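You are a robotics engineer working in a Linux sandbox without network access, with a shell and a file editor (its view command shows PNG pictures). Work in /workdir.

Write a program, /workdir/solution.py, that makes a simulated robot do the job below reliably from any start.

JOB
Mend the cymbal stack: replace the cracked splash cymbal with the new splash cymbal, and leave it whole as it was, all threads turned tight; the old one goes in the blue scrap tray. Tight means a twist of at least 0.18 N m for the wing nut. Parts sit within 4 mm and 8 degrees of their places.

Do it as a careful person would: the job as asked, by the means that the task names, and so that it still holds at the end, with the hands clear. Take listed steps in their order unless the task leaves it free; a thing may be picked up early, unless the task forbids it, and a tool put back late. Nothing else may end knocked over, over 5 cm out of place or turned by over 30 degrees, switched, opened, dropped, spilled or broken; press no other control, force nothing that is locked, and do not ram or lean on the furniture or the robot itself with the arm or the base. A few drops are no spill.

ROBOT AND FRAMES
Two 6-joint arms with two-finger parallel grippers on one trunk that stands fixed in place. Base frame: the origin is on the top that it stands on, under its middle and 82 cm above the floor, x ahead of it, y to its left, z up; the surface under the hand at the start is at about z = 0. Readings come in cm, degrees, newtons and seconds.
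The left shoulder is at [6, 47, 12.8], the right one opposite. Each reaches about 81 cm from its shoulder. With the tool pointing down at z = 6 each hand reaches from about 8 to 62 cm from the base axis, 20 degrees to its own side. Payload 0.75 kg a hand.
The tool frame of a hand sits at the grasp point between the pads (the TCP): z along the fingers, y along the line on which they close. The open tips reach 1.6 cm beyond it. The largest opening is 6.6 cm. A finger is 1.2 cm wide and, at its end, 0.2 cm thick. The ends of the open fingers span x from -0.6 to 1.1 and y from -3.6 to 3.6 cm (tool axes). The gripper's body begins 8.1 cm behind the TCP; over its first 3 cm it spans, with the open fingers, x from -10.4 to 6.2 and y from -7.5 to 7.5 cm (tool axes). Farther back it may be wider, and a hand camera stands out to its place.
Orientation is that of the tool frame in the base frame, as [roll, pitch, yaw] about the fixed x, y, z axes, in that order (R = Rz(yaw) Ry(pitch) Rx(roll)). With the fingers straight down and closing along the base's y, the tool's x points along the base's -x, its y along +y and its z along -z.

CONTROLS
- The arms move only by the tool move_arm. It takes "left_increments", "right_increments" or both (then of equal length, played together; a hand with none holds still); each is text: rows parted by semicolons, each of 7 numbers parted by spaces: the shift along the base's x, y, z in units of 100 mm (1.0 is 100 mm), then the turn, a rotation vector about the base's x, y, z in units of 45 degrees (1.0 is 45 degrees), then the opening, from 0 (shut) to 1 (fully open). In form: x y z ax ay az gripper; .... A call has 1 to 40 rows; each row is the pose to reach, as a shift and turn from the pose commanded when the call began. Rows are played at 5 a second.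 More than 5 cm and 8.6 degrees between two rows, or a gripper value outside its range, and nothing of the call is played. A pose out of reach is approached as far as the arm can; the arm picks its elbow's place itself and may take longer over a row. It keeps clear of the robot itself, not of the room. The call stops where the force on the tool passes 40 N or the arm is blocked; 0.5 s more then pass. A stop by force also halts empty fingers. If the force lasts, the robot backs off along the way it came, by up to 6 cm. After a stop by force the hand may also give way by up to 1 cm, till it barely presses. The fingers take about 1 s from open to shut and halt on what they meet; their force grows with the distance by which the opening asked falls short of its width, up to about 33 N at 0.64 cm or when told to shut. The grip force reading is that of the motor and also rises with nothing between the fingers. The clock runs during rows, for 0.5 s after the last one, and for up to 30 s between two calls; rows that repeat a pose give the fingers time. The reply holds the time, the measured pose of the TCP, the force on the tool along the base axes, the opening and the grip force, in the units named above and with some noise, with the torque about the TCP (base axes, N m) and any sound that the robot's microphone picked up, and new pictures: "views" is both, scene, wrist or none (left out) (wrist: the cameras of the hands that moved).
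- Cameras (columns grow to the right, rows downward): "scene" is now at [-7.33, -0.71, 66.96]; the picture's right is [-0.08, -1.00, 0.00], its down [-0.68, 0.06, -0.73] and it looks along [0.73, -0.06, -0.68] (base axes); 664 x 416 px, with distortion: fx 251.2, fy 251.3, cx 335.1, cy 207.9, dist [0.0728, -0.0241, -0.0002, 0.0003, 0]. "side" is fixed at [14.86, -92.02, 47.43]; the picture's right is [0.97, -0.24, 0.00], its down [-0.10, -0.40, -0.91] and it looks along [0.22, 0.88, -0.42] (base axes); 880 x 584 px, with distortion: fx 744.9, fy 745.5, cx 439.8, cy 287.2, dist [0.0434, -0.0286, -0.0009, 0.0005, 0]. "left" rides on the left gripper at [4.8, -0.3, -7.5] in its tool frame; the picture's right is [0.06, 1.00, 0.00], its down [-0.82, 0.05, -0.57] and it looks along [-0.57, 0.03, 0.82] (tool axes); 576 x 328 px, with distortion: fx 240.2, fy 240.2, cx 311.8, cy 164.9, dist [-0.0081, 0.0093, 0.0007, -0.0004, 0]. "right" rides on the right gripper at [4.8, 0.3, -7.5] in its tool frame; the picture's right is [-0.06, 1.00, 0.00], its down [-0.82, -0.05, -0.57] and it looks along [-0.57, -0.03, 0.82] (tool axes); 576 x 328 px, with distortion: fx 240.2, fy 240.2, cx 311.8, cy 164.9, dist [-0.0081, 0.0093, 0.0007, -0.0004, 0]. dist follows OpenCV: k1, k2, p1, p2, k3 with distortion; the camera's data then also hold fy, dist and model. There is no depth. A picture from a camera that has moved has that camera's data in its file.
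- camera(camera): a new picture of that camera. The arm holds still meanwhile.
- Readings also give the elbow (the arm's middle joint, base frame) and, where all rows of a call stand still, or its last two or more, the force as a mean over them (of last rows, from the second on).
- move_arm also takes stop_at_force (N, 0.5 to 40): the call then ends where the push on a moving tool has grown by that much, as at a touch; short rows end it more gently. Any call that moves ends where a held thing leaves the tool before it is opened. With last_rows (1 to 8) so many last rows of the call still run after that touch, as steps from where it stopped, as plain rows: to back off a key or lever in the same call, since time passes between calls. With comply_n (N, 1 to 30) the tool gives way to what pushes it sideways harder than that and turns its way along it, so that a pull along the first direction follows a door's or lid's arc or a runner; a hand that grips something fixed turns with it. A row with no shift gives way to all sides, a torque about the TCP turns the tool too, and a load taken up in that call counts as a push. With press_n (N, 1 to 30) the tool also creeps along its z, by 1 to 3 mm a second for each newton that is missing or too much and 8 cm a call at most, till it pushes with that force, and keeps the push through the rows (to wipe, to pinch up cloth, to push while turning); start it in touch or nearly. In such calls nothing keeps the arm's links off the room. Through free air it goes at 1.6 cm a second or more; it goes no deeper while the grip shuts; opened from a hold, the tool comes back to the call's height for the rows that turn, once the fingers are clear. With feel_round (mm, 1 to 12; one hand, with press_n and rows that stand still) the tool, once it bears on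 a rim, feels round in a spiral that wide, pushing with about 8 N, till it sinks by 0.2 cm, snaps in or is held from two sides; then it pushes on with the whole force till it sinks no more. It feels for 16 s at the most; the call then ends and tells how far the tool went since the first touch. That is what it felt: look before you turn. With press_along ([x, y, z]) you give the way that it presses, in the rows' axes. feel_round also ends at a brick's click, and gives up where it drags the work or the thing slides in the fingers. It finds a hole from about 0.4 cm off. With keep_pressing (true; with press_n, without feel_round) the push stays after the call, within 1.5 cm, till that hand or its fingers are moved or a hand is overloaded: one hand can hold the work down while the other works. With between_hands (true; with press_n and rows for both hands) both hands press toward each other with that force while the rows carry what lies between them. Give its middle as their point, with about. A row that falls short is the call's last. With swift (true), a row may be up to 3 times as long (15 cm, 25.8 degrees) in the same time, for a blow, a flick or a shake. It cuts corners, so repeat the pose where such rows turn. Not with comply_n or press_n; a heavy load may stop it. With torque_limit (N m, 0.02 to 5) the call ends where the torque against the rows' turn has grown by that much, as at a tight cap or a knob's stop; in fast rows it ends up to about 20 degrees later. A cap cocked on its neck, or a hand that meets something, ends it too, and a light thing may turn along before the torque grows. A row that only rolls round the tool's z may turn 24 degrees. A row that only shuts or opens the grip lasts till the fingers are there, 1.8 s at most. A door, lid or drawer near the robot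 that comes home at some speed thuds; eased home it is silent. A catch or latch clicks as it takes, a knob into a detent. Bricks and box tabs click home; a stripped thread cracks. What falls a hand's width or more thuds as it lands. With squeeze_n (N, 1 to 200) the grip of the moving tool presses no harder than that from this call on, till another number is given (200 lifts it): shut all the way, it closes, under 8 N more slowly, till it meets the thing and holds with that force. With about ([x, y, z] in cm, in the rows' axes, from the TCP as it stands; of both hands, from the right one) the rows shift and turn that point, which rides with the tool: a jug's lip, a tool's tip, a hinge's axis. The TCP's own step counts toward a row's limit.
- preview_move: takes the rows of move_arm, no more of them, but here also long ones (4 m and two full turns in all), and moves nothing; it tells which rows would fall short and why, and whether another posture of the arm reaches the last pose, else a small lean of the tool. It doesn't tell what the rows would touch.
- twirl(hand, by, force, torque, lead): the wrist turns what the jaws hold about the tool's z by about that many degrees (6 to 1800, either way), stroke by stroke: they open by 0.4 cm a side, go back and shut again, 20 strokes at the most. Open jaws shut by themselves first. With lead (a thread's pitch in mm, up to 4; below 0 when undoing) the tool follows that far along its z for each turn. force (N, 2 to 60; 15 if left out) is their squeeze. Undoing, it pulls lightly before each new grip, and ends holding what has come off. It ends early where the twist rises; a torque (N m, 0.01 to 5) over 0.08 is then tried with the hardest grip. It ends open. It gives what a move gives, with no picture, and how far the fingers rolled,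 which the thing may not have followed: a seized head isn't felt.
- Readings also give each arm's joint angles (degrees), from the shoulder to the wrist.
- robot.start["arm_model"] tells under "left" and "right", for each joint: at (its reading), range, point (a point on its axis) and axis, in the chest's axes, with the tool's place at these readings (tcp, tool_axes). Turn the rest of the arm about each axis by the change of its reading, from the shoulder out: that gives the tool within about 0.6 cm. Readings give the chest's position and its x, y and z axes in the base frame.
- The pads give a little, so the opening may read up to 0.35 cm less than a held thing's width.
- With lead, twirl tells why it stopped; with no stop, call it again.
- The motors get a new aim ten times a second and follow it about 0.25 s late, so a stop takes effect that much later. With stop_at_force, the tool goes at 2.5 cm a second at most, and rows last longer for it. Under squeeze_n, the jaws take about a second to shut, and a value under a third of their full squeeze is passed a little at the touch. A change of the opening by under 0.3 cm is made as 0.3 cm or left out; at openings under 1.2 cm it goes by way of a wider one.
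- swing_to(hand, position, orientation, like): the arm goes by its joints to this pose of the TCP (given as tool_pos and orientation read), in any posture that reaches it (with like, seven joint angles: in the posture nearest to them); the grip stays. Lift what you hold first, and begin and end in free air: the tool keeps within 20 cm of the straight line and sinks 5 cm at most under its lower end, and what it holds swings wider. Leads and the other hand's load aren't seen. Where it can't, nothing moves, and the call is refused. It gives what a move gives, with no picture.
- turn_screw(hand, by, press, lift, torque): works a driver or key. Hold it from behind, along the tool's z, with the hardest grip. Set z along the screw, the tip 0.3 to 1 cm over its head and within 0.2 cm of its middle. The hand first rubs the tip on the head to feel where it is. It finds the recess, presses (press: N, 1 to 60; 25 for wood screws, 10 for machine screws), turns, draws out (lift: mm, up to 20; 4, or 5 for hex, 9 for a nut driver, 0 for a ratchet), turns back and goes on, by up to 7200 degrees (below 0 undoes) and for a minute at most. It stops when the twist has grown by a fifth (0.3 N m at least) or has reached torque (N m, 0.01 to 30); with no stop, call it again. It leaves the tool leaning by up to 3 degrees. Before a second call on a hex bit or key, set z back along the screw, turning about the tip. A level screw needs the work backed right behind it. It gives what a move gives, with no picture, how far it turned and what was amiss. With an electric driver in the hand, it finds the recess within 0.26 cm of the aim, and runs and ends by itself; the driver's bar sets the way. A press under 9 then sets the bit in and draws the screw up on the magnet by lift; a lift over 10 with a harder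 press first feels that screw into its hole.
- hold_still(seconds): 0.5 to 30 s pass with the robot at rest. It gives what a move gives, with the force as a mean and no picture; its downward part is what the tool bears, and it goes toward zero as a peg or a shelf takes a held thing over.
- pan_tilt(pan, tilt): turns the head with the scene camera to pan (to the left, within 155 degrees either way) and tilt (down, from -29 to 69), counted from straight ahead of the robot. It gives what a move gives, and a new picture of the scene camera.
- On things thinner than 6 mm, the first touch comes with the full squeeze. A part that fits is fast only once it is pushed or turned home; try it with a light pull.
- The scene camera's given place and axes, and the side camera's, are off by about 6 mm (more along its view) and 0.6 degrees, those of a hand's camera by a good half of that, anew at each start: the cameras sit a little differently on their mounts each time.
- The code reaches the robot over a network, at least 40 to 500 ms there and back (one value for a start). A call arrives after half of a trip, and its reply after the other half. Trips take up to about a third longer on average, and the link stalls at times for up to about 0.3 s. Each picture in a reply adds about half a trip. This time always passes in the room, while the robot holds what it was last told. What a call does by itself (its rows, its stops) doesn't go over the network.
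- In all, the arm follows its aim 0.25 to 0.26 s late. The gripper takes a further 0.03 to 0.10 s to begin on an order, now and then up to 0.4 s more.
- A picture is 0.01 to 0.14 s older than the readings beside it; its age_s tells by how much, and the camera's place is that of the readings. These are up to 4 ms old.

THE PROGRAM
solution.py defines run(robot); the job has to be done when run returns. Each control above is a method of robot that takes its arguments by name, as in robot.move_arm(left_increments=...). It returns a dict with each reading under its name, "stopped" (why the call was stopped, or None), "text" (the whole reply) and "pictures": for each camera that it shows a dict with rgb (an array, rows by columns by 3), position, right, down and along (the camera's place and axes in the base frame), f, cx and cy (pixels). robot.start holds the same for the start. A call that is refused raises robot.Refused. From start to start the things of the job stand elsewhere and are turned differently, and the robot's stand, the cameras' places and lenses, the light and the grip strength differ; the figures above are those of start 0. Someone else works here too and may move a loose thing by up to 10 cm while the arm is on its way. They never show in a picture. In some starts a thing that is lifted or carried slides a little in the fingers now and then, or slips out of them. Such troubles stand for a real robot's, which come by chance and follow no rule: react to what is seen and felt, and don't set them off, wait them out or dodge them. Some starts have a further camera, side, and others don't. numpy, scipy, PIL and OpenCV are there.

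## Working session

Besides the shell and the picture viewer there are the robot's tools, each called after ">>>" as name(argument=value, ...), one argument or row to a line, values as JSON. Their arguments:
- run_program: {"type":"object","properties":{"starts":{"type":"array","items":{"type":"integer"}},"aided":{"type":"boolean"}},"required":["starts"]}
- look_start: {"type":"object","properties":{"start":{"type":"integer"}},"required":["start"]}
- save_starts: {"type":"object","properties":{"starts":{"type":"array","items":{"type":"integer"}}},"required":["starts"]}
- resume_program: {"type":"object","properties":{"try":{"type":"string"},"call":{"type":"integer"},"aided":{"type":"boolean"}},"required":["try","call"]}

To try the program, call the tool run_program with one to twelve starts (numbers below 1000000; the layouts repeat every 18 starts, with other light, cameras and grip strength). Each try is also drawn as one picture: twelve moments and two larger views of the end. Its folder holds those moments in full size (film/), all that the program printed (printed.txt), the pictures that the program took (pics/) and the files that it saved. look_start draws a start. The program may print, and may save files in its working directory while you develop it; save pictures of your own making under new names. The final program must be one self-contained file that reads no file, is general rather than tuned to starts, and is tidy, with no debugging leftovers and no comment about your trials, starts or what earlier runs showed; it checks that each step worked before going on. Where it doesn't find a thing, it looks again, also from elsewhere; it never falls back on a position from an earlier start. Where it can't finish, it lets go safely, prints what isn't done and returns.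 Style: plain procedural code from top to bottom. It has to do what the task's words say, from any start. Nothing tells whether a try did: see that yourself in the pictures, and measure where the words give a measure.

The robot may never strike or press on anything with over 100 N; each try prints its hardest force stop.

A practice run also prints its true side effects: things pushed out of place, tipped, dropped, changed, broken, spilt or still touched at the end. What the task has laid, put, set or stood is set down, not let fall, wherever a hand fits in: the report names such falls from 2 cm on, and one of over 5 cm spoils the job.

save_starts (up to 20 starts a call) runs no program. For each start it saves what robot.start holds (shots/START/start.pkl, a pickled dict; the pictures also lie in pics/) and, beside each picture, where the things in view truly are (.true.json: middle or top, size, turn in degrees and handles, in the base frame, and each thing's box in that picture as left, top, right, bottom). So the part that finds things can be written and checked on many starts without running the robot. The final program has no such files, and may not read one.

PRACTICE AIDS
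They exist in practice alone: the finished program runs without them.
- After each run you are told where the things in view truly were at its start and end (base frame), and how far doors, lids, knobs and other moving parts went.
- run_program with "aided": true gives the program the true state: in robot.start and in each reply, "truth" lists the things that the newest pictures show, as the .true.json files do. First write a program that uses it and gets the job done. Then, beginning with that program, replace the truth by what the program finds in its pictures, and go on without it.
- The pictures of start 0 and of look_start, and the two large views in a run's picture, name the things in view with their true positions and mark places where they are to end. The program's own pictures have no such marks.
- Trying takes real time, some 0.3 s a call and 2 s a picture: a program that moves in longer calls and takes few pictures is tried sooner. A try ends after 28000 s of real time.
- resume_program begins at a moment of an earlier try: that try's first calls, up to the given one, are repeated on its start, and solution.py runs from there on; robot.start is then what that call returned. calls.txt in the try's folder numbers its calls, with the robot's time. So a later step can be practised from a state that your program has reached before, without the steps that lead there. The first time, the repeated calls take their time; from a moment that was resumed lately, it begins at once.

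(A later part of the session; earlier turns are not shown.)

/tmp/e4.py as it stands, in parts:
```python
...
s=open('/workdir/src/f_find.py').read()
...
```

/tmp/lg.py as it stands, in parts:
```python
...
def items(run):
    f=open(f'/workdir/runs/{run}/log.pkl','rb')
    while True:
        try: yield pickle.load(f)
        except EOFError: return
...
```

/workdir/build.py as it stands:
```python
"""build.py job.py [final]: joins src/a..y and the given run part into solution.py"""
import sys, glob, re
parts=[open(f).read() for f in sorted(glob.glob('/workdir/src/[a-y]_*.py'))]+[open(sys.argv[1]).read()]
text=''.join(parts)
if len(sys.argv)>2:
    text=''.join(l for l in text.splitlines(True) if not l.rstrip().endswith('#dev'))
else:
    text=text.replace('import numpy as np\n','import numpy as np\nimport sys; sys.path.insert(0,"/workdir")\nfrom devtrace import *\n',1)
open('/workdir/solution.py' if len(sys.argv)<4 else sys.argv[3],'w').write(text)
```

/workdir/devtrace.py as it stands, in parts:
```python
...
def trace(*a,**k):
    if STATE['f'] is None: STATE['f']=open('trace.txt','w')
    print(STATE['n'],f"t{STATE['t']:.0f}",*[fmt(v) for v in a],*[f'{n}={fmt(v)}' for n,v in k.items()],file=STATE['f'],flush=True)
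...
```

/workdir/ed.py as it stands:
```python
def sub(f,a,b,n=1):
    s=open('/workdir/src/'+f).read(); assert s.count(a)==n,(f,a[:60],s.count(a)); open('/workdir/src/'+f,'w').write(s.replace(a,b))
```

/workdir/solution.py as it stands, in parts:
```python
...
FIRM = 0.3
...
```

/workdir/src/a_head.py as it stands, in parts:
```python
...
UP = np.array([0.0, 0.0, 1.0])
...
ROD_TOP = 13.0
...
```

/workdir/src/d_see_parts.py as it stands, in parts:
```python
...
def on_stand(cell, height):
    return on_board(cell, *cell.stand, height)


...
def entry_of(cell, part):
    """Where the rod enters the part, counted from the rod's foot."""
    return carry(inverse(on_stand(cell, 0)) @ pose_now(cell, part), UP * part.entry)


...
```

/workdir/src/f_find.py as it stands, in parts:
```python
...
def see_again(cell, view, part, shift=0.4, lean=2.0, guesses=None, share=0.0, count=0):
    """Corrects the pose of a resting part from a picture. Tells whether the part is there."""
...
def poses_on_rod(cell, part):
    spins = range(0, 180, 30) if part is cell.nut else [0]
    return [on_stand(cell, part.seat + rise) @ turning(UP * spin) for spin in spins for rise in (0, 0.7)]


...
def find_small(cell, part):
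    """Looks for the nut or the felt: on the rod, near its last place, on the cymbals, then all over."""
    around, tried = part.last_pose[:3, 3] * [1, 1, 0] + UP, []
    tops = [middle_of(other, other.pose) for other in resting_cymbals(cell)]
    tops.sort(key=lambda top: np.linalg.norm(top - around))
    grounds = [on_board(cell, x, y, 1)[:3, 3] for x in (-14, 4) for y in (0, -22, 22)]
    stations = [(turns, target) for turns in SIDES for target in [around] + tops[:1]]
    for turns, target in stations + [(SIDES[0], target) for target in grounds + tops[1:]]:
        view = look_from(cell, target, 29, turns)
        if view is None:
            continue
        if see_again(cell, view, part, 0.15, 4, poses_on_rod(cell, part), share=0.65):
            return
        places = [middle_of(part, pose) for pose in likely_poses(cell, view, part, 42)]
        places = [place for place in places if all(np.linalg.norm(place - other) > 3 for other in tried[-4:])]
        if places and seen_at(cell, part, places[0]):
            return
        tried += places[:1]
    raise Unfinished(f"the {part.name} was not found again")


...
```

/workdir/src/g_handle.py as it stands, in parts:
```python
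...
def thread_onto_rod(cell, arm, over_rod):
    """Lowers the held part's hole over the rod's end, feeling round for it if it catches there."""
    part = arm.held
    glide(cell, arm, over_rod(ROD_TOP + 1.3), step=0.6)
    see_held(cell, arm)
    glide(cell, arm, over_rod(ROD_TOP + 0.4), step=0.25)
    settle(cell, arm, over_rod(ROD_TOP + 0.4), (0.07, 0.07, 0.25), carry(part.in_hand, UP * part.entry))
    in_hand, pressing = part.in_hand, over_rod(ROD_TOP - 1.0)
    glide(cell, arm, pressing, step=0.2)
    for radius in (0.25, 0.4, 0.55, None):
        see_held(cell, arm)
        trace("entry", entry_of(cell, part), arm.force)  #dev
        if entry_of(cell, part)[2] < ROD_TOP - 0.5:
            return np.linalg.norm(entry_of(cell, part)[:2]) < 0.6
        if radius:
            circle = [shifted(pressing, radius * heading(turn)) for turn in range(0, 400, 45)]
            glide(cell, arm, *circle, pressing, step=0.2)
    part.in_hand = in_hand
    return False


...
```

>>> run_program(
  starts=[218,219,220,221,222,223,224,225,226,227,228,229],
  aided=true,
)

```text
start 218: the program ran to its end; ended at 1058 s after 459 calls; force stops 0; side effects: none; picture: runs/089_start218/film.png
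truly, at the start (base frame, cm): new splash cymbal middle [29.3, 26.0, 5.4], turned -90.0 degrees; bell cymbal middle [28.3, 0.0, 10.0], turned -90.0 degrees; wing nut middle [28.3, 0.0, 12.4], turned -90.0 degrees; cracked splash cymbal middle [28.3, 0.0, 7.2], turned -90.0 degrees; scrap top [25.8, -25.0, 1.2], turned -90.0 degrees; cymbal stand middle [28.3, 0.0, 6.9], turned -90.0 degrees; cymbal leaflet middle [52.1, -0.6, 13.3], turned -90.0 degrees; cymbal board middle [25.8, -0.5, 3.8], turned -90.0 degrees; blue scrap tray middle [25.8, -25.0, 2.2], turned -90.0 degrees
truly, at the end (base frame, cm): new splash cymbal middle [28.2, 0.2, 7.2], turned -66.0 degrees; bell cymbal middle [28.2, 0.0, 10.0], turned -75.0 degrees; wing nut middle [28.3, 0.1, 12.3], turned 118.0 degrees; cracked splash cymbal middle [27.4, -23.8, 2.4], turned -79.0 degrees; scrap top [25.8, -25.0, 1.2], turned -90.0 degrees; blue scrap tray middle [25.8, -25.0, 2.2], turned -90.0 degrees
Done: the new splash is on the stack, the wing nut is tight, the cracked splash is in the tray.

start 219: the program ran to its end; ended at 940 s after 467 calls; force stops 0; side effects: none; picture: runs/089_start219/film.png
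truly, at the start (base frame, cm): new splash cymbal middle [39.3, 21.0, 5.4], turned -90.0 degrees; bell cymbal middle [38.3, -5.0, 10.0], turned -90.0 degrees; wing nut middle [38.3, -5.0, 12.4], turned -90.0 degrees; cracked splash cymbal middle [38.3, -5.0, 7.2], turned -90.0 degrees; scrap top [35.8, -30.0, 1.2], turned -90.0 degrees; cymbal stand middle [38.3, -5.0, 6.9], turned -90.0 degrees; cymbal board middle [35.8, -5.5, 3.8], turned -90.0 degrees; blue scrap tray middle [35.8, -30.0, 2.2], turned -90.0 degrees; cymbal leaflet middle [62.1, -7.3, 13.3], turned -88.0 degrees
truly, at the end (base frame, cm): new splash cymbal middle [38.2, -4.9, 7.2], turned -89.0 degrees; thick felt middle [38.3, -5.0, 9.5], turned -156.0 degrees; bell cymbal middle [38.2, -5.1, 10.0], turned -88.0 degrees; wing nut middle [38.3, -5.0, 12.3], turned 54.0 degrees; cracked splash cymbal middle [37.3, -29.4, 2.4], turned -76.0 degrees; scrap top [35.8, -30.0, 1.2], turned -90.0 degrees; blue scrap tray middle [35.8, -30.0, 2.2], turned -90.0 degrees; cymbal stand middle [38.3, -5.0, 6.9], turned -90.0 degrees
Done: the new splash is on the stack, the wing nut is tight, the cracked splash is in the tray.

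start 220: the program ran to its end; ended at 1004 s after 452 calls; force stops 0; side effects: none; picture: runs/089_start220/film.png
truly, at the start (base frame, cm): new splash cymbal middle [29.3, 26.0, 5.4], turned -90.0 degrees; bell cymbal middle [28.3, 0.0, 10.0], turned -90.0 degrees; wing nut middle [28.3, 0.0, 12.4], turned -90.0 degrees; cracked splash cymbal middle [28.3, 0.0, 7.2], turned -90.0 degrees; scrap top [25.8, -25.0, 1.2], turned -90.0 degrees; blue scrap tray middle [25.8, -25.0, 2.2], turned -90.0 degrees; cymbal stand middle [28.3, 0.0, 6.9], turned -90.0 degrees; cymbal leaflet middle [52.8, 3.1, 13.3], turned -92.0 degrees; cymbal board middle [25.8, -0.5, 3.8], turned -90.0 degrees
truly, at the end (base frame, cm): new splash cymbal middle [28.2, 0.1, 7.2], turned -65.0 degrees; bell cymbal middle [28.2, -0.1, 10.0], turned -76.0 degrees; wing nut middle [28.3, 0.0, 12.3], turned 28.0 degrees; cracked splash cymbal middle [27.2, -24.4, 2.4], turned -61.0 degrees; scrap top [25.8, -25.0, 1.2], turned -90.0 degrees; blue scrap tray middle [25.8, -25.0, 2.2], turned -90.0 degrees
Setback: the wing nut is not where it was.
Setback: the wing nut did not stay where it was set.
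Done: the new splash is on the stack, the wing nut is tight, the cracked splash is in the tray.

start 221: the program ran to its end; ended at 1027 s after 476 calls; force stops 0; side effects: none; picture: runs/089_start221/film.png
truly, at the start (base frame, cm): new splash cymbal middle [29.3, 26.0, 5.4], turned -90.0 degrees; bell cymbal middle [28.3, 0.0, 10.0], turned -90.0 degrees; wing nut middle [28.3, 0.0, 12.4], turned -90.0 degrees; cracked splash cymbal middle [28.3, 0.0, 7.2], turned -90.0 degrees; scrap top [25.8, -25.0, 1.2], turned -90.0 degrees; cymbal stand middle [28.3, 0.0, 6.9], turned -90.0 degrees; cymbal board middle [25.8, -0.5, 3.8], turned -90.0 degrees; blue scrap tray middle [25.8, -25.0, 2.2], turned -90.0 degrees; cymbal leaflet middle [51.4, 3.2, 13.3], turned -89.0 degrees
truly, at the end (base frame, cm): new splash cymbal middle [28.2, 0.2, 7.2], turned -75.0 degrees; bell cymbal middle [28.2, 0.0, 10.0], turned -80.0 degrees; wing nut middle [28.3, 0.1, 12.3], turned 134.0 degrees; cracked splash cymbal middle [27.3, -25.7, 2.4], turned -55.0 degrees; scrap top [25.8, -25.0, 1.2], turned -90.0 degrees; blue scrap tray middle [25.8, -25.0, 2.2], turned -90.0 degrees
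Setback: the red felt is not where it was.
Done: the new splash is on the stack, the wing nut is tight, the cracked splash is in the tray.

start 222: the program ran to its end; ended at 1108 s after 461 calls; force stops 0; side effects: none; picture: runs/089_start222/film.png
truly, at the start (base frame, cm): new splash cymbal middle [29.3, 26.0, 5.4], turned -90.0 degrees; bell cymbal middle [28.3, 0.0, 10.0], turned -90.0 degrees; wing nut middle [28.3, 0.0, 12.4], turned -90.0 degrees; cracked splash cymbal middle [28.3, 0.0, 7.2], turned -90.0 degrees; scrap top [25.8, -25.0, 1.2], turned -90.0 degrees; cymbal stand middle [28.3, 0.0, 6.9], turned -90.0 degrees; cymbal leaflet middle [51.3, -0.6, 13.3], turned -89.0 degrees; cymbal board middle [25.8, -0.5, 3.8], turned -90.0 degrees; blue scrap tray middle [25.8, -25.0, 2.2], turned -90.0 degrees
truly, at the end (base frame, cm): new splash cymbal middle [28.2, 0.2, 7.2], turned -65.0 degrees; thick felt middle [28.3, 0.0, 9.5], turned -157.0 degrees; bell cymbal middle [28.3, -0.1, 10.0], turned -75.0 degrees; wing nut middle [28.3, 0.0, 12.3], turned 68.0 degrees; cracked splash cymbal middle [27.2, -23.7, 2.4], turned -80.0 degrees; scrap top [25.8, -25.0, 1.2], turned -90.0 degrees; blue scrap tray middle [25.8, -25.0, 2.2], turned -90.0 degrees
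Done: the new splash is on the stack, the wing nut is tight, the cracked splash is in the tray.

start 223: the program ran to its end; ended at 995 s after 489 calls; force stops 0; side effects: none; picture: runs/089_start223/film.png
truly, at the start (base frame, cm): new splash cymbal middle [29.3, 26.0, 5.4], turned -90.0 degrees; bell cymbal middle [28.3, 0.0, 10.0], turned -90.0 degrees; wing nut middle [28.3, 0.0, 12.4], turned -90.0 degrees; cracked splash cymbal middle [28.3, 0.0, 7.2], turned -90.0 degrees; scrap top [25.8, -25.0, 1.2], turned -90.0 degrees; blue scrap tray middle [25.8, -25.0, 2.2], turned -90.0 degrees; cymbal stand middle [28.3, 0.0, 6.9], turned -90.0 degrees; cymbal leaflet middle [52.1, -6.9, 13.3], turned -90.0 degrees; cymbal board middle [25.8, -0.5, 3.8], turned -90.0 degrees
truly, at the end (base frame, cm): new splash cymbal middle [28.2, 0.2, 7.2], turned -66.0 degrees; bell cymbal middle [28.2, 0.0, 10.0], turned -77.0 degrees; wing nut middle [28.3, 0.1, 12.3], turned 135.0 degrees; cracked splash cymbal middle [27.3, -23.8, 2.4], turned -80.0 degrees; scrap top [25.8, -25.0, 1.2], turned -90.0 degrees; blue scrap tray middle [25.8, -25.0, 2.2], turned -90.0 degrees
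Done: the new splash is on the stack, the wing nut is tight, the cracked splash is in the tray.

start 224: the program ran to its end; ended at 970 s after 465 calls; force stops 0; side effects: none; picture: runs/089_start224/film.png
truly, at the start (base frame, cm): new splash cymbal middle [29.3, 26.0, 5.4], turned -90.0 degrees; bell cymbal middle [28.3, 0.0, 10.0], turned -90.0 degrees; wing nut middle [28.3, 0.0, 12.4], turned -90.0 degrees; cracked splash cymbal middle [28.3, 0.0, 7.2], turned -90.0 degrees; scrap top [25.8, -25.0, 1.2], turned -90.0 degrees; cymbal leaflet middle [52.1, -8.5, 13.3], turned -87.0 degrees; blue scrap tray middle [25.8, -25.0, 2.2], turned -90.0 degrees; cymbal stand middle [28.3, 0.0, 6.9], turned -90.0 degrees; cymbal board middle [25.8, -0.5, 3.8], turned -90.0 degrees
truly, at the end (base frame, cm): new splash cymbal middle [28.3, 0.1, 7.2], turned -76.0 degrees; thick felt middle [28.2, 0.1, 9.5], turned -155.0 degrees; bell cymbal middle [28.2, 0.0, 10.0], turned -77.0 degrees; wing nut middle [28.3, 0.0, 12.3], turned 71.0 degrees; cracked splash cymbal middle [27.2, -24.8, 2.4], turned -69.0 degrees; scrap top [25.8, -25.0, 1.2], turned -90.0 degrees; blue scrap tray middle [25.8, -25.0, 2.2], turned -90.0 degrees; cymbal leaflet middle [52.1, -8.5, 13.3], turned -87.0 degrees
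Done: the new splash is on the stack, the wing nut is tight, the cracked splash is in the tray.

start 225: the program ran to its end; ended at 1057 s after 480 calls; force stops 0; side effects: none; picture: runs/089_start225/film.png
truly, at the start (base frame, cm): new splash cymbal middle [29.3, 26.0, 5.4], turned -90.0 degrees; bell cymbal middle [28.3, 0.0, 10.0], turned -90.0 degrees; wing nut middle [28.3, 0.0, 12.4], turned -90.0 degrees; cracked splash cymbal middle [28.3, 0.0, 7.2], turned -90.0 degrees; scrap top [25.8, -25.0, 1.2], turned -90.0 degrees; cymbal stand middle [28.3, 0.0, 6.9], turned -90.0 degrees; cymbal leaflet middle [53.1, -11.0, 13.3], turned -91.0 degrees; blue scrap tray middle [25.8, -25.0, 2.2], turned -90.0 degrees; cymbal board middle [25.8, -0.5, 3.8], turned -90.0 degrees
truly, at the end (base frame, cm): new splash cymbal middle [28.2, 0.1, 7.2], turned -66.0 degrees; bell cymbal middle [28.2, -0.1, 10.0], turned -75.0 degrees; wing nut middle [28.3, 0.0, 12.3], turned 114.0 degrees; cracked splash cymbal middle [27.3, -26.0, 2.4], turned -54.0 degrees; scrap top [25.8, -25.0, 1.2], turned -90.0 degrees; blue scrap tray middle [25.8, -25.0, 2.2], turned -90.0 degrees; cymbal leaflet middle [53.1, -11.0, 13.3], turned -91.0 degrees
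Done: the new splash is on the stack, the wing nut is tight, the cracked splash is in the tray.

start 226: the program ran to its end; ended at 922 s after 459 calls; force stops 0; side effects: none; picture: runs/089_start226/film.png
truly, at the start (base frame, cm): new splash cymbal middle [34.3, 21.0, 5.4], turned -90.0 degrees; bell cymbal middle [33.3, -5.0, 10.0], turned -90.0 degrees; wing nut middle [33.3, -5.0, 12.4], turned -90.0 degrees; cracked splash cymbal middle [33.3, -5.0, 7.2], turned -90.0 degrees; scrap top [30.8, -30.0, 1.2], turned -90.0 degrees; cymbal stand middle [33.3, -5.0, 6.9], turned -90.0 degrees; blue scrap tray middle [30.8, -30.0, 2.2], turned -90.0 degrees; cymbal board middle [30.8, -5.5, 3.8], turned -90.0 degrees; cymbal leaflet middle [56.6, -2.9, 13.3], turned -91.0 degrees
truly, at the end (base frame, cm): new splash cymbal middle [33.2, -4.9, 7.2], turned -81.0 degrees; thick felt middle [33.1, -5.0, 9.5], turned -177.0 degrees; bell cymbal middle [33.2, -5.2, 10.0], turned -89.0 degrees; wing nut middle [33.2, -5.0, 12.3], turned 84.0 degrees; cracked splash cymbal middle [32.3, -28.8, 2.4], turned -79.0 degrees; scrap top [30.8, -30.0, 1.2], turned -90.0 degrees; blue scrap tray middle [30.8, -30.0, 2.2], turned -90.0 degrees; cymbal stand middle [33.2, -5.0, 6.9], turned -89.0 degrees; cymbal board middle [30.8, -5.5, 3.8], turned -90.0 degrees
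Done: the new splash is on the stack, the wing nut is tight, the cracked splash is in the tray.

start 227: the program ran to its end; ended at 1112 s after 449 calls; force stops 0; side effects: none; picture: runs/089_start227/film.png
truly, at the start (base frame, cm): new splash cymbal middle [29.3, 26.0, 5.4], turned -90.0 degrees; bell cymbal middle [28.3, 0.0, 10.0], turned -90.0 degrees; wing nut middle [28.3, 0.0, 12.4], turned -90.0 degrees; cracked splash cymbal middle [28.3, 0.0, 7.2], turned -90.0 degrees; scrap top [25.8, -25.0, 1.2], turned -90.0 degrees; cymbal stand middle [28.3, 0.0, 6.9], turned -90.0 degrees; blue scrap tray middle [25.8, -25.0, 2.2], turned -90.0 degrees; cymbal board middle [25.8, -0.5, 3.8], turned -90.0 degrees; cymbal leaflet middle [52.2, -3.4, 13.3], turned -87.0 degrees
truly, at the end (base frame, cm): new splash cymbal middle [28.2, 0.2, 7.2], turned -55.0 degrees; thick felt middle [28.4, 0.0, 9.5], turned 146.0 degrees; bell cymbal middle [28.2, 0.0, 10.0], turned -77.0 degrees; wing nut middle [28.3, 0.1, 12.3], turned 68.0 degrees; cracked splash cymbal middle [27.3, -24.1, 2.4], turned -70.0 degrees; scrap top [25.8, -25.0, 1.2], turned -90.0 degrees; blue scrap tray middle [25.8, -25.0, 2.2], turned -90.0 degrees
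Done: the new splash is on the stack, the wing nut is tight, the cracked splash is in the tray.

start 228: the program ran to its end; ended at 1024 s after 464 calls; force stops 0; side effects: none; picture: runs/089_start228/film.png
truly, at the start (base frame, cm): new splash cymbal middle [29.3, 26.0, 5.4], turned -90.0 degrees; bell cymbal middle [28.3, 0.0, 10.0], turned -90.0 degrees; wing nut middle [28.3, 0.0, 12.4], turned -90.0 degrees; cracked splash cymbal middle [28.3, 0.0, 7.2], turned -90.0 degrees; scrap top [25.8, -25.0, 1.2], turned -90.0 degrees; cymbal stand middle [28.3, 0.0, 6.9], turned -90.0 degrees; cymbal leaflet middle [51.9, 0.5, 13.3], turned -91.0 degrees; blue scrap tray middle [25.8, -25.0, 2.2], turned -90.0 degrees; cymbal board middle [25.8, -0.5, 3.8], turned -90.0 degrees
truly, at the end (base frame, cm): new splash cymbal middle [28.2, 0.1, 7.2], turned -89.0 degrees; bell cymbal middle [28.2, 0.0, 10.0], turned -75.0 degrees; wing nut middle [28.3, 0.0, 12.3], turned 120.0 degrees; cracked splash cymbal middle [27.3, -26.3, 2.4], turned -52.0 degrees; scrap top [25.8, -25.0, 1.2], turned -90.0 degrees; blue scrap tray middle [25.8, -25.0, 2.2], turned -90.0 degrees
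Done: the new splash is on the stack, the wing nut is tight, the cracked splash is in the tray.

start 229: the program ran to its end; ended at 1031 s after 476 calls; force stops 0; side effects: none; picture: runs/089_start229/film.png
truly, at the start (base frame, cm): new splash cymbal middle [29.3, 26.0, 5.4], turned -90.0 degrees; bell cymbal middle [28.3, 0.0, 10.0], turned -90.0 degrees; wing nut middle [28.3, 0.0, 12.4], turned -90.0 degrees; cracked splash cymbal middle [28.3, 0.0, 7.2], turned -90.0 degrees; scrap top [25.8, -25.0, 1.2], turned -90.0 degrees; cymbal leaflet middle [52.6, -4.7, 13.3], turned -92.0 degrees; cymbal stand middle [28.3, 0.0, 6.9], turned -90.0 degrees; blue scrap tray middle [25.8, -25.0, 2.2], turned -90.0 degrees; cymbal board middle [25.8, -0.5, 3.8], turned -90.0 degrees
truly, at the end (base frame, cm): new splash cymbal middle [28.2, 0.1, 7.2], turned -66.0 degrees; thick felt middle [28.3, 0.0, 9.5], turned -154.0 degrees; bell cymbal middle [28.2, -0.1, 10.0], turned -69.0 degrees; wing nut middle [28.3, 0.0, 12.3], turned 68.0 degrees; cracked splash cymbal middle [27.2, -24.2, 2.4], turned -69.0 degrees; scrap top [25.8, -25.0, 1.2], turned -90.0 degrees; blue scrap tray middle [25.8, -25.0, 2.2], turned -90.0 degrees
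Done: the new splash is on the stack, the wing nut is tight, the cracked splash is in the tray.
```

```bash
cd /workdir; ./tr 089_start220 "STEP|MISSED|fit (wing|nut)|NOTE (again|held) (wing|nut)|entry|lowest|plan|FIRM" 140 | awk "/STEP \['new', 'felt', 'bell'\]/{c++} c>=1" | tail -34
```

```text
300 t691 MISSED the nut is not where it was
301 t691 STEP ['new', 'felt', 'bell'] lost ['nut'] held [None, None]
304 t701 fit nut [ 0.2  -0.61 10.78] [ 14.09  15.78 159.76] share=0.62 n=124 miss=0.55
304 t701 NOTE again nut true [-12.8   2.2   2.2] tilt 0 yaw 89.00 err [13.28 -2.58  9.9 ]
307 t717 fit nut [-12.83   2.28   0.83] [ 0.8  -0.19  0.12] share=0.65 n=138 miss=0.51
307 t717 NOTE again nut true [-12.8   2.2   2.2] tilt 0 yaw 89.00 err [-0.04  0.01  0.  ]
307 t717 STEP ['new', 'felt', 'bell'] lost [] held [None, None]
307 t717 plan left {'room': (1.714909363364531), 'opening': 1.0}
309 t729 fit nut [-12.75   2.19   0.67] [ 0.34  0.55 -0.87] share=0.68 n=130 miss=0.49
309 t729 NOTE again nut true [-12.8   2.2   2.2] tilt 0 yaw 89.00 err [ 0.05 -0.07 -0.16]
314 t739 fit nut [-14.9    2.4    6.13] [ 0.35  0.04 -0.78] share=0.82 n=141 miss=0.37
314 t739 NOTE held nut true [-14.9   2.4   7.6] tilt 0 yaw 89.00 err [-0.01 -0.07 -0.1 ]
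314 t739 STEP ['new', 'felt', 'bell'] lost [] held ['nut', None]
314 t739 plan left {'room': (8.765819115096498)}
317 t746 fit nut [-0.18  0.02 14.46] [ -0.33   0.11 -63.92] share=0.87 n=150 miss=0.30
317 t746 NOTE held nut true [-0.2  0.  15.9] tilt 0 yaw 26.00 err [ 0.02  0.03 -0.07]
323 t755 fit nut [-0.15 -0.12 12.39] [  0.11   0.98 -64.09] share=0.86 n=145 miss=0.33
323 t755 NOTE held nut true [-0.1 -0.2 13.9] tilt 1 yaw 26.00 err [-0.04  0.06 -0.14]
323 t755 entry [-0.15 -0.12 12.39] [ 0.6 -1.2  8.1]
324 t757 lowest [-0.05 -0.15 12.35] [ 3.1 -8.7  7.2]
327 t761 fit nut [ 0.04 -0.27 12.05] [ 12.76  -1.09 -76.9 ] share=0.49 n=97 miss=0.68
327 t761 NOTE again nut true [-0.2 -0.5 13.6] tilt 27 yaw 18.00 err [ 0.05  0.03 -0.21]
327 t761 MISSED the nut did not stay where it was set
328 t761 STEP ['new', 'felt', 'bell'] lost ['nut'] held [None, None]
330 t764 fit nut [ 0.04  0.05 12.27] [  7.84 -28.53 103.38] share=0.69 n=148 miss=0.52
330 t764 NOTE again nut true [-0.2 -0.5 13.6] tilt 27 yaw 18.00 err [ 0.02  0.   -0.1 ]
330 t764 STEP ['new', 'felt', 'bell', 'nut'] lost [] held [None, None]
332 t770 fit nut [-0.02  0.15 12.28] [  9.63 -29.67 108.67] share=0.70 n=134 miss=0.43
332 t770 NOTE again nut true [-0.2 -0.5 13.6] tilt 27 yaw 18.00 err [ 0.01  0.06 -0.11]
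408 t940 fit nut [-0.13  0.05 11.38] [ -1.47  -0.32 178.55] share=0.52 n=115 miss=0.65
408 t940 NOTE again nut true [ 0.   0.  12.3] tilt 0 yaw 86.00 err [-0.15  0.05  0.49]
424 t966 FIRM 11.402 True -0.10
444 t992 FIRM 11.396 True -7.80
449 t998 STEP ['new', 'felt', 'bell', 'nut'] lost [] held [None, None]
```

```bash
cd /workdir && python - <<'E'
import glob,re,numpy as np
num=lambda s:[float(x) for x in s.split()]
false,true=[],[]
hung=[]
for f in sorted(glob.glob('runs/07[0-9]*/trace.txt')+glob.glob('runs/08*/trace.txt')):
    L=open(f).read().splitlines(); lost=False
    for a,b in zip(L,L[1:]):
        if ' STEP ' in a: lost="lost ['wing" in a or "lost ['red" in a; held=a
        m=re.search(r'fit (wing nut|red felt) \[(.*?)\] \[(.*?)\] share=(\S+) n=(\d+)',a); t=re.search(r'true \[(.*?)\]',b)
        if lost and m and t and np.hypot(*num(m[2])[:2])<1.5:
            (false if np.hypot(*num(t[1])[:2])>1.5 else true).append((float(m[4]),m[1][:3],f[5:-10]))
        e=re.search(r' entry \[(.*?)\] \[(.*?)\]',a)
        if e and "'wing nut'" in held.split('held')[-1] and ' entry ' not in b and 'lowest' in b:
            hung.append((num(e[1])[2],num(re.search(r'lowest \[(.*?)\]',b)[1])[2]))
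print(len(false),sorted(false)[::-1][:8]); print(len(true),sorted(true)[:8])
h=np.array(hung); print(len(h),np.sort(h[:,0])[-8:],np.percentile(h[:,0],[5,50,95]),np.sort(h[:,1])[-8:],np.percentile(h[:,1],[5,50,95]))
E
```

```text
37 [(0.8, 'win', '070_start144'), (0.64, 'win', '071_start140'), (0.64, 'red', '085_start1'), (0.62, 'win', '089_start220'), (0.59, 'win', '071_start140'), (0.59, 'win', '071_start140'), (0.58, 'win', '071_start140'), (0.51, 'win', '074_start155')]
3 [(0.69, 'win', '089_start220'), (0.76, 'win', '074_start153'), (0.8, 'win', '074_start148')]
81 [12.22 12.23 12.24 12.24 12.24 12.26 12.39 12.4 ] [11.84 12.11 12.24] [11.89 11.9  11.91 11.91 11.94 11.99 12.12 12.35] [11.69 11.74 11.91]
```

```bash
cd /workdir && python - <<'E'
import glob,re,numpy as np,collections
num=lambda s:[float(x) for x in s.split()]
D=collections.defaultdict(list)
for f in sorted(glob.glob('runs/07[0-9]*/trace.txt')+glob.glob('runs/08*/trace.txt')):
    L=open(f).read().splitlines()
    for k,(a,b) in enumerate(zip(L,L[1:])):
        m=re.search(r' fit ([a-z ]+) \[',a)
        if m: name=m[1]
        e=re.search(r' entry \[(.*?)\] \[(.*?)\]',a)
        if e: D[name].append(num(e[1])[2])
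for n,z in D.items(): z=np.array(z); print(n,len(z),np.percentile(z,[5,50,90]).round(2),np.sort(z)[-9:])
E
```

```text
wing nut 81 [11.84 12.11 12.22] [12.22 12.22 12.23 12.24 12.24 12.24 12.26 12.39 12.4 ]
new splash 80 [11.38 11.59 11.76] [11.76 11.76 11.76 11.78 11.79 11.79 11.81 11.87 11.9 ]
red felt 81 [11.9  12.1  12.25] [12.25 12.25 12.25 12.25 12.27 12.3  12.3  12.31 12.39]
bell cymbal 79 [11.53 11.68 11.82] [11.82 11.84 11.85 11.85 11.85 11.89 11.89 12.03 12.07]
```

```bash
cd /workdir && python - <<'E'
from ed import sub
sub('g_handle.py','''        if entry_of(cell, part)[2] < ROD_TOP - 0.5:
''','''        if entry_of(cell, part)[2] < ROD_TOP - 0.65:
''')
sub('f_find.py','''    """Looks for the nut or the felt: on the rod, near its last place, on the cymbals, then all over."""
    around, tried = part.last_pose[:3, 3] * [1, 1, 0] + UP, []
''','''    """Looks for the nut or the felt: on the rod if it was lost there, near its last place, then all over."""
    around, tried = part.last_pose[:3, 3] * [1, 1, 0] + UP, []
    near_rod = np.linalg.norm(around - on_stand(cell, 1)[:3, 3]) < 6
''')
sub('f_find.py','''        if see_again(cell, view, part, 0.15, 4, poses_on_rod(cell, part), share=0.65):
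''','''        if near_rod and see_again(cell, view, part, 0.15, 4, poses_on_rod(cell, part), share=0.65):
''')
E
./mk >/dev/null
```

```text
(no output)
```

>>> run_program(
  starts=[230,231,232,233,234,235,236,237,238,239,240,241],
  aided=true,
)

```text
start 230: the program ran to its end; ended at 1178 s after 479 calls; force stops 0; side effects: none; picture: runs/090_start230/film.png
truly, at the start (base frame, cm): new splash cymbal middle [34.3, 31.0, 5.4], turned -90.0 degrees; bell cymbal middle [33.3, 5.0, 10.0], turned -90.0 degrees; wing nut middle [33.3, 5.0, 12.4], turned -90.0 degrees; cracked splash cymbal middle [33.3, 5.0, 7.2], turned -90.0 degrees; scrap top [30.8, -20.0, 1.2], turned -90.0 degrees; cymbal stand middle [33.3, 5.0, 6.9], turned -90.0 degrees; blue scrap tray middle [30.8, -20.0, 2.2], turned -90.0 degrees; cymbal board middle [30.8, 4.5, 3.8], turned -90.0 degrees; cymbal leaflet middle [57.3, 10.2, 13.3], turned -89.0 degrees
truly, at the end (base frame, cm): new splash cymbal middle [33.3, 5.1, 7.2], turned -81.0 degrees; bell cymbal middle [33.2, 4.9, 10.0], turned -77.0 degrees; wing nut middle [33.3, 5.0, 12.3], turned 125.0 degrees; cracked splash cymbal middle [32.2, -19.5, 2.4], turned -73.0 degrees; scrap top [30.8, -20.0, 1.2], turned -90.0 degrees; blue scrap tray middle [30.8, -20.0, 2.2], turned -90.0 degrees; cymbal stand middle [33.3, 5.0, 6.9], turned -90.0 degrees; cymbal board middle [30.8, 4.5, 3.8], turned -90.0 degrees
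Done: the new splash is on the stack, the wing nut is tight, the cracked splash is in the tray.

start 231: the program ran to its end; ended at 1045 s after 476 calls; force stops 0; side effects: none; picture: runs/090_start231/film.png
truly, at the start (base frame, cm): new splash cymbal middle [39.3, 21.0, 5.4], turned -90.0 degrees; bell cymbal middle [38.3, -5.0, 10.0], turned -90.0 degrees; wing nut middle [38.3, -5.0, 12.4], turned -90.0 degrees; cracked splash cymbal middle [38.3, -5.0, 7.2], turned -90.0 degrees; scrap top [35.8, -30.0, 1.2], turned -90.0 degrees; cymbal stand middle [38.3, -5.0, 6.9], turned -90.0 degrees; cymbal board middle [35.8, -5.5, 3.8], turned -90.0 degrees; blue scrap tray middle [35.8, -30.0, 2.2], turned -90.0 degrees; cymbal leaflet middle [63.4, 2.6, 13.3], turned -90.0 degrees
truly, at the end (base frame, cm): new splash cymbal middle [38.2, -4.8, 7.2], turned -97.0 degrees; thick felt middle [38.3, -5.0, 9.5], turned -148.0 degrees; bell cymbal middle [38.3, -5.1, 10.0], turned -89.0 degrees; wing nut middle [38.3, -5.0, 12.3], turned 51.0 degrees; cracked splash cymbal middle [37.3, -29.6, 2.4], turned -73.0 degrees; scrap top [35.9, -30.0, 1.2], turned -90.0 degrees; blue scrap tray middle [35.9, -30.0, 2.2], turned -90.0 degrees; cymbal stand middle [38.3, -5.0, 6.9], turned -90.0 degrees
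Done: the new splash is on the stack, the wing nut is tight, the cracked splash is in the tray.

start 232: the program ran to its end; ended at 1400 s after 623 calls; force stops 0; side effects: none; picture: runs/090_start232/film.png
truly, at the start (base frame, cm): new splash cymbal middle [34.3, 21.0, 5.4], turned -90.0 degrees; bell cymbal middle [33.3, -5.0, 10.0], turned -90.0 degrees; wing nut middle [33.3, -5.0, 12.4], turned -90.0 degrees; cracked splash cymbal middle [33.3, -5.0, 7.2], turned -90.0 degrees; scrap top [30.8, -30.0, 1.2], turned -90.0 degrees; cymbal stand middle [33.3, -5.0, 6.9], turned -90.0 degrees; cymbal board middle [30.8, -5.5, 3.8], turned -90.0 degrees; blue scrap tray middle [30.8, -30.0, 2.2], turned -90.0 degrees; cymbal leaflet middle [57.7, -3.8, 13.3], turned -92.0 degrees
truly, at the end (base frame, cm): new splash cymbal middle [33.2, -4.9, 7.2], turned -53.0 degrees; thick felt middle [33.3, -5.1, 9.5], turned -169.0 degrees; bell cymbal middle [33.2, -5.2, 10.0], turned -84.0 degrees; wing nut middle [33.2, -5.0, 12.3], turned 59.0 degrees; cracked splash cymbal middle [32.4, -28.8, 2.4], turned -80.0 degrees; scrap top [30.8, -30.0, 1.2], turned -90.0 degrees; blue scrap tray middle [30.8, -30.0, 2.2], turned -90.0 degrees; cymbal stand middle [33.2, -5.0, 6.9], turned -90.0 degrees; cymbal board middle [30.8, -5.5, 3.8], turned -90.0 degrees
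Setback: the wing nut is not where it was.
Setback: the wing nut caught before it was tight.
Done: the new splash is on the stack, the wing nut is tight, the cracked splash is in the tray.

start 233: the program ran to its end; ended at 1085 s after 474 calls; force stops 0; side effects: none; picture: runs/090_start233/film.png
truly, at the start (base frame, cm): new splash cymbal middle [34.3, 31.0, 5.4], turned -90.0 degrees; bell cymbal middle [33.3, 5.0, 10.0], turned -90.0 degrees; wing nut middle [33.3, 5.0, 12.4], turned -90.0 degrees; cracked splash cymbal middle [33.3, 5.0, 7.2], turned -90.0 degrees; scrap top [30.8, -20.0, 1.2], turned -90.0 degrees; cymbal stand middle [33.3, 5.0, 6.9], turned -90.0 degrees; blue scrap tray middle [30.8, -20.0, 2.2], turned -90.0 degrees; cymbal board middle [30.8, 4.5, 3.8], turned -90.0 degrees; cymbal leaflet middle [56.4, 4.1, 13.3], turned -90.0 degrees
truly, at the end (base frame, cm): new splash cymbal middle [33.2, 5.2, 7.2], turned -77.0 degrees; bell cymbal middle [33.1, 5.0, 10.0], turned -78.0 degrees; wing nut middle [33.2, 5.1, 12.3], turned 126.0 degrees; cracked splash cymbal middle [32.3, -19.3, 2.4], turned -72.0 degrees; scrap top [30.9, -20.0, 1.2], turned -90.0 degrees; blue scrap tray middle [30.9, -20.0, 2.2], turned -90.0 degrees; cymbal stand middle [33.2, 5.1, 6.9], turned -90.0 degrees; cymbal board middle [30.8, 4.5, 3.8], turned -90.0 degrees
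Done: the new splash is on the stack, the wing nut is tight, the cracked splash is in the tray.

start 234: the program ran to its end; ended at 917 s after 464 calls; force stops 0; side effects: none; picture: runs/090_start234/film.png
truly, at the start (base frame, cm): new splash cymbal middle [39.3, 16.0, 5.4], turned -90.0 degrees; bell cymbal middle [38.3, -10.0, 10.0], turned -90.0 degrees; wing nut middle [38.3, -10.0, 12.4], turned -90.0 degrees; cracked splash cymbal middle [38.3, -10.0, 7.2], turned -90.0 degrees; scrap top [35.8, -35.0, 1.2], turned -90.0 degrees; blue scrap tray middle [35.8, -35.0, 2.2], turned -90.0 degrees; cymbal stand middle [38.3, -10.0, 6.9], turned -90.0 degrees; cymbal board middle [35.8, -10.5, 3.8], turned -90.0 degrees; cymbal leaflet middle [61.7, -15.8, 13.3], turned -88.0 degrees
truly, at the end (base frame, cm): new splash cymbal middle [38.2, -9.9, 7.2], turned -71.0 degrees; thick felt middle [38.2, -10.1, 9.5], turned -159.0 degrees; bell cymbal middle [38.1, -10.1, 10.0], turned -141.0 degrees; wing nut middle [38.2, -10.1, 12.3], turned 62.0 degrees; cracked splash cymbal middle [34.3, -34.5, 2.4], turned -105.0 degrees; scrap top [35.8, -35.0, 1.2], turned -90.0 degrees; blue scrap tray middle [35.8, -35.0, 2.2], turned -90.0 degrees; cymbal stand middle [38.2, -10.1, 6.9], turned -90.0 degrees; cymbal board middle [35.8, -10.5, 3.8], turned -90.0 degrees
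Done: the new splash is on the stack, the wing nut is tight, the cracked splash is in the tray.

start 235: the program ran to its end; ended at 979 s after 492 calls; force stops 0; side effects: none; picture: runs/090_start235/film.png
truly, at the start (base frame, cm): new splash cymbal middle [39.3, 36.0, 5.4], turned -90.0 degrees; bell cymbal middle [38.3, 10.0, 10.0], turned -90.0 degrees; wing nut middle [38.3, 10.0, 12.4], turned -90.0 degrees; cracked splash cymbal middle [38.3, 10.0, 7.2], turned -90.0 degrees; scrap top [35.8, -15.0, 1.2], turned -90.0 degrees; blue scrap tray middle [35.8, -15.0, 2.2], turned -90.0 degrees; cymbal stand middle [38.3, 10.0, 6.9], turned -90.0 degrees; cymbal board middle [35.8, 9.5, 3.8], turned -90.0 degrees; cymbal leaflet middle [62.7, 6.3, 13.3], turned -89.0 degrees
truly, at the end (base frame, cm): new splash cymbal middle [38.2, 10.1, 7.2], turned -101.0 degrees; bell cymbal middle [38.3, 10.0, 10.0], turned -80.0 degrees; wing nut middle [38.3, 10.0, 12.3], turned 135.0 degrees; cracked splash cymbal middle [37.2, -14.8, 2.4], turned -67.0 degrees; scrap top [35.9, -15.0, 1.2], turned -90.0 degrees; blue scrap tray middle [35.9, -15.0, 2.2], turned -90.0 degrees; cymbal stand middle [38.3, 10.0, 6.9], turned -90.0 degrees; cymbal board middle [35.8, 9.5, 3.8], turned -90.0 degrees
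Setback: the red felt slipped out of the fingers.
Done: the new splash is on the stack, the wing nut is tight, the cracked splash is in the tray.

start 236: the program ran to its end; ended at 1130 s after 486 calls; force stops 0; side effects: none; picture: runs/090_start236/film.png
truly, at the start (base frame, cm): new splash cymbal middle [29.3, 26.0, 5.4], turned -90.0 degrees; bell cymbal middle [28.3, 0.0, 10.0], turned -90.0 degrees; wing nut middle [28.3, 0.0, 12.4], turned -90.0 degrees; cracked splash cymbal middle [28.3, 0.0, 7.2], turned -90.0 degrees; scrap top [25.8, -25.0, 1.2], turned -90.0 degrees; cymbal stand middle [28.3, 0.0, 6.9], turned -90.0 degrees; blue scrap tray middle [25.8, -25.0, 2.2], turned -90.0 degrees; cymbal leaflet middle [52.1, -0.6, 13.3], turned -90.0 degrees; cymbal board middle [25.8, -0.5, 3.8], turned -90.0 degrees
truly, at the end (base frame, cm): new splash cymbal middle [28.2, 0.0, 7.2], turned -65.0 degrees; thick felt middle [28.2, -0.1, 9.5], turned -157.0 degrees; bell cymbal middle [28.2, -0.2, 10.0], turned -75.0 degrees; wing nut middle [28.3, -0.1, 12.3], turned 78.0 degrees; cracked splash cymbal middle [27.2, -24.6, 2.4], turned -62.0 degrees; scrap top [25.8, -25.0, 1.2], turned -90.0 degrees; blue scrap tray middle [25.8, -25.0, 2.2], turned -90.0 degrees
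Done: the new splash is on the stack, the wing nut is tight, the cracked splash is in the tray.

start 237: the program ran to its end; ended at 1000 s after 481 calls; force stops 0; side effects: none; picture: runs/090_start237/film.png
truly, at the start (base frame, cm): new splash cymbal middle [39.3, 21.0, 5.4], turned -90.0 degrees; bell cymbal middle [38.3, -5.0, 10.0], turned -90.0 degrees; wing nut middle [38.3, -5.0, 12.4], turned -90.0 degrees; cracked splash cymbal middle [38.3, -5.0, 7.2], turned -90.0 degrees; scrap top [35.8, -30.0, 1.2], turned -90.0 degrees; blue scrap tray middle [35.8, -30.0, 2.2], turned -90.0 degrees; cymbal stand middle [38.3, -5.0, 6.9], turned -90.0 degrees; cymbal board middle [35.8, -5.5, 3.8], turned -90.0 degrees; cymbal leaflet middle [62.1, -7.3, 13.3], turned -88.0 degrees
truly, at the end (base frame, cm): new splash cymbal middle [38.1, -4.9, 7.2], turned -89.0 degrees; thick felt middle [38.2, -5.1, 9.5], turned -155.0 degrees; bell cymbal middle [38.2, -5.1, 10.0], turned -88.0 degrees; wing nut middle [38.2, -5.0, 12.3], turned 11.0 degrees; cracked splash cymbal middle [37.4, -30.6, 2.4], turned -55.0 degrees; scrap top [35.8, -30.0, 1.2], turned -90.0 degrees; blue scrap tray middle [35.8, -30.0, 2.2], turned -90.0 degrees; cymbal stand middle [38.2, -5.0, 6.9], turned -90.0 degrees
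Done: the new splash is on the stack, the wing nut is tight, the cracked splash is in the tray.

start 238: the program ran to its end; ended at 978 s after 472 calls; force stops 0; side effects: none; picture: runs/090_start238/film.png
truly, at the start (base frame, cm): new splash cymbal middle [29.3, 26.0, 5.4], turned -90.0 degrees; bell cymbal middle [28.3, 0.0, 10.0], turned -90.0 degrees; wing nut middle [28.3, 0.0, 12.4], turned -90.0 degrees; cracked splash cymbal middle [28.3, 0.0, 7.2], turned -90.0 degrees; scrap top [25.8, -25.0, 1.2], turned -90.0 degrees; cymbal stand middle [28.3, 0.0, 6.9], turned -90.0 degrees; cymbal leaflet middle [52.8, 3.2, 13.3], turned -92.0 degrees; cymbal board middle [25.8, -0.5, 3.8], turned -90.0 degrees; blue scrap tray middle [25.8, -25.0, 2.2], turned -90.0 degrees
truly, at the end (base frame, cm): new splash cymbal middle [28.2, 0.1, 7.2], turned -56.0 degrees; thick felt middle [28.4, 0.1, 9.5], turned 141.0 degrees; bell cymbal middle [28.3, -0.1, 10.0], turned -74.0 degrees; wing nut middle [28.3, 0.0, 12.3], turned 66.0 degrees; cracked splash cymbal middle [27.2, -25.6, 2.4], turned -58.0 degrees; scrap top [25.8, -25.0, 1.2], turned -90.0 degrees; blue scrap tray middle [25.8, -25.0, 2.2], turned -90.0 degrees
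Done: the new splash is on the stack, the wing nut is tight, the cracked splash is in the tray.

start 239: the program ran to its end; ended at 1042 s after 484 calls; force stops 0; side effects: none; picture: runs/090_start239/film.png
truly, at the start (base frame, cm): new splash cymbal middle [29.3, 26.0, 5.4], turned -90.0 degrees; bell cymbal middle [28.3, 0.0, 10.0], turned -90.0 degrees; wing nut middle [28.3, 0.0, 12.4], turned -90.0 degrees; cracked splash cymbal middle [28.3, 0.0, 7.2], turned -90.0 degrees; scrap top [25.8, -25.0, 1.2], turned -90.0 degrees; cymbal stand middle [28.3, 0.0, 6.9], turned -90.0 degrees; blue scrap tray middle [25.8, -25.0, 2.2], turned -90.0 degrees; cymbal board middle [25.8, -0.5, 3.8], turned -90.0 degrees; cymbal leaflet middle [51.4, 3.2, 13.3], turned -89.0 degrees
truly, at the end (base frame, cm): new splash cymbal middle [28.2, 0.0, 7.2], turned -75.0 degrees; thick felt middle [28.2, -0.1, 9.5], turned 139.0 degrees; bell cymbal middle [28.2, -0.1, 10.0], turned -80.0 degrees; wing nut middle [28.2, -0.1, 12.3], turned 66.0 degrees; cracked splash cymbal middle [27.2, -23.9, 2.4], turned -71.0 degrees; scrap top [25.8, -25.0, 1.2], turned -90.0 degrees; blue scrap tray middle [25.8, -25.0, 2.2], turned -90.0 degrees
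Setback: the wing nut is not where it was.
Setback: the wing nut slipped out of the fingers.
Done: the new splash is on the stack, the wing nut is tight, the cracked splash is in the tray.

start 240: the program ran to its end; ended at 1177 s after 498 calls; force stops 0; side effects: none; picture: runs/090_start240/film.png
truly, at the start (base frame, cm): new splash cymbal middle [29.3, 26.0, 5.4], turned -90.0 degrees; bell cymbal middle [28.3, 0.0, 10.0], turned -90.0 degrees; wing nut middle [28.3, 0.0, 12.4], turned -90.0 degrees; cracked splash cymbal middle [28.3, 0.0, 7.2], turned -90.0 degrees; scrap top [25.8, -25.0, 1.2], turned -90.0 degrees; cymbal stand middle [28.3, 0.0, 6.9], turned -90.0 degrees; blue scrap tray middle [25.8, -25.0, 2.2], turned -90.0 degrees; cymbal leaflet middle [51.3, -0.6, 13.3], turned -89.0 degrees; cymbal board middle [25.8, -0.5, 3.8], turned -90.0 degrees
truly, at the end (base frame, cm): new splash cymbal middle [28.2, 0.2, 7.2], turned -65.0 degrees; bell cymbal middle [28.3, 0.2, 10.0], turned -79.0 degrees; wing nut middle [28.3, 0.1, 12.3], turned 131.0 degrees; cracked splash cymbal middle [27.0, -24.8, 2.4], turned -60.0 degrees; scrap top [25.8, -25.0, 1.2], turned -90.0 degrees; blue scrap tray middle [25.8, -25.0, 2.2], turned -90.0 degrees
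Done: the new splash is on the stack, the wing nut is tight, the cracked splash is in the tray.

start 241: the program ran to its end; ended at 1051 s after 475 calls; force stops 0; side effects: none; picture: runs/090_start241/film.png
truly, at the start (base frame, cm): new splash cymbal middle [29.3, 26.0, 5.4], turned -90.0 degrees; bell cymbal middle [28.3, 0.0, 10.0], turned -90.0 degrees; wing nut middle [28.3, 0.0, 12.4], turned -90.0 degrees; cracked splash cymbal middle [28.3, 0.0, 7.2], turned -90.0 degrees; scrap top [25.8, -25.0, 1.2], turned -90.0 degrees; blue scrap tray middle [25.8, -25.0, 2.2], turned -90.0 degrees; cymbal leaflet middle [52.1, -7.0, 13.3], turned -90.0 degrees; cymbal stand middle [28.3, 0.0, 6.9], turned -90.0 degrees; cymbal board middle [25.8, -0.5, 3.8], turned -90.0 degrees
truly, at the end (base frame, cm): new splash cymbal middle [28.2, 0.3, 7.2], turned -75.0 degrees; bell cymbal middle [28.1, 0.1, 10.0], turned -75.0 degrees; wing nut middle [28.2, 0.1, 12.3], turned 113.0 degrees; cracked splash cymbal middle [27.1, -24.3, 2.4], turned -72.0 degrees; scrap top [25.8, -24.9, 1.2], turned -90.0 degrees; blue scrap tray middle [25.8, -24.9, 2.2], turned -90.0 degrees
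Done: the new splash is on the stack, the wing nut is tight, the cracked splash is in the tray.
```

```bash
cd /workdir; python - <<'E'
import glob,re
for f in sorted(glob.glob('runs/090*/trace.txt')):
    L=open(f).read().splitlines(); k=[i for i,l in enumerate(L) if ' FIRM ' in l]
    T=[(float(l.split()[3]),float(re.search(r' T (\S+)',l)[1])) for l in L[k[-2]:k[-1]] if ' turn ' in l]
    print(f[9:17],L[k[-1]].split()[3:5],'undo %.2f'%-min(t for a,t in T if -3<a<0),'tighten %.2f'%T[-1][1], '| entry tries',sum(' entry ' in l for l in L))
E
cp -r src old/src_1900; python build.py src/z_run.py final && python chk.py; grep -n -i -E "trace|#dev|note\(|checkpoint|open\(|pickle|truth|start [0-9]|trial" solution.py; python -c "import solution"; cp solution.py old/final_091.py
```

```text
start230 ['10.915', 'True'] undo 0.46 tighten 0.48 | entry tries 4
start231 ['10.914', 'True'] undo 0.33 tighten 0.36 | entry tries 4
start232 ['10.916', 'True'] undo 0.42 tighten 0.42 | entry tries 4
start233 ['10.915', 'True'] undo 0.46 tighten 0.50 | entry tries 4
start234 ['10.919', 'True'] undo 0.42 tighten 0.33 | entry tries 4
start235 ['10.915', 'True'] undo 0.40 tighten 0.48 | entry tries 4
start236 ['10.917', 'True'] undo 0.35 tighten 0.35 | entry tries 4
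start237 ['10.901', 'True'] undo 0.38 tighten 0.42 | entry tries 5
start238 ['10.915', 'True'] undo 0.45 tighten 0.34 | entry tries 4
start239 ['10.914', 'True'] undo 0.44 tighten 0.42 | entry tries 4
start240 ['10.919', 'True'] undo 0.40 tighten 0.40 | entry tries 4
start241 ['10.915', 'True'] undo 0.33 tighten 0.46 | entry tries 4
unused: []
lines 2235 long [] False
```

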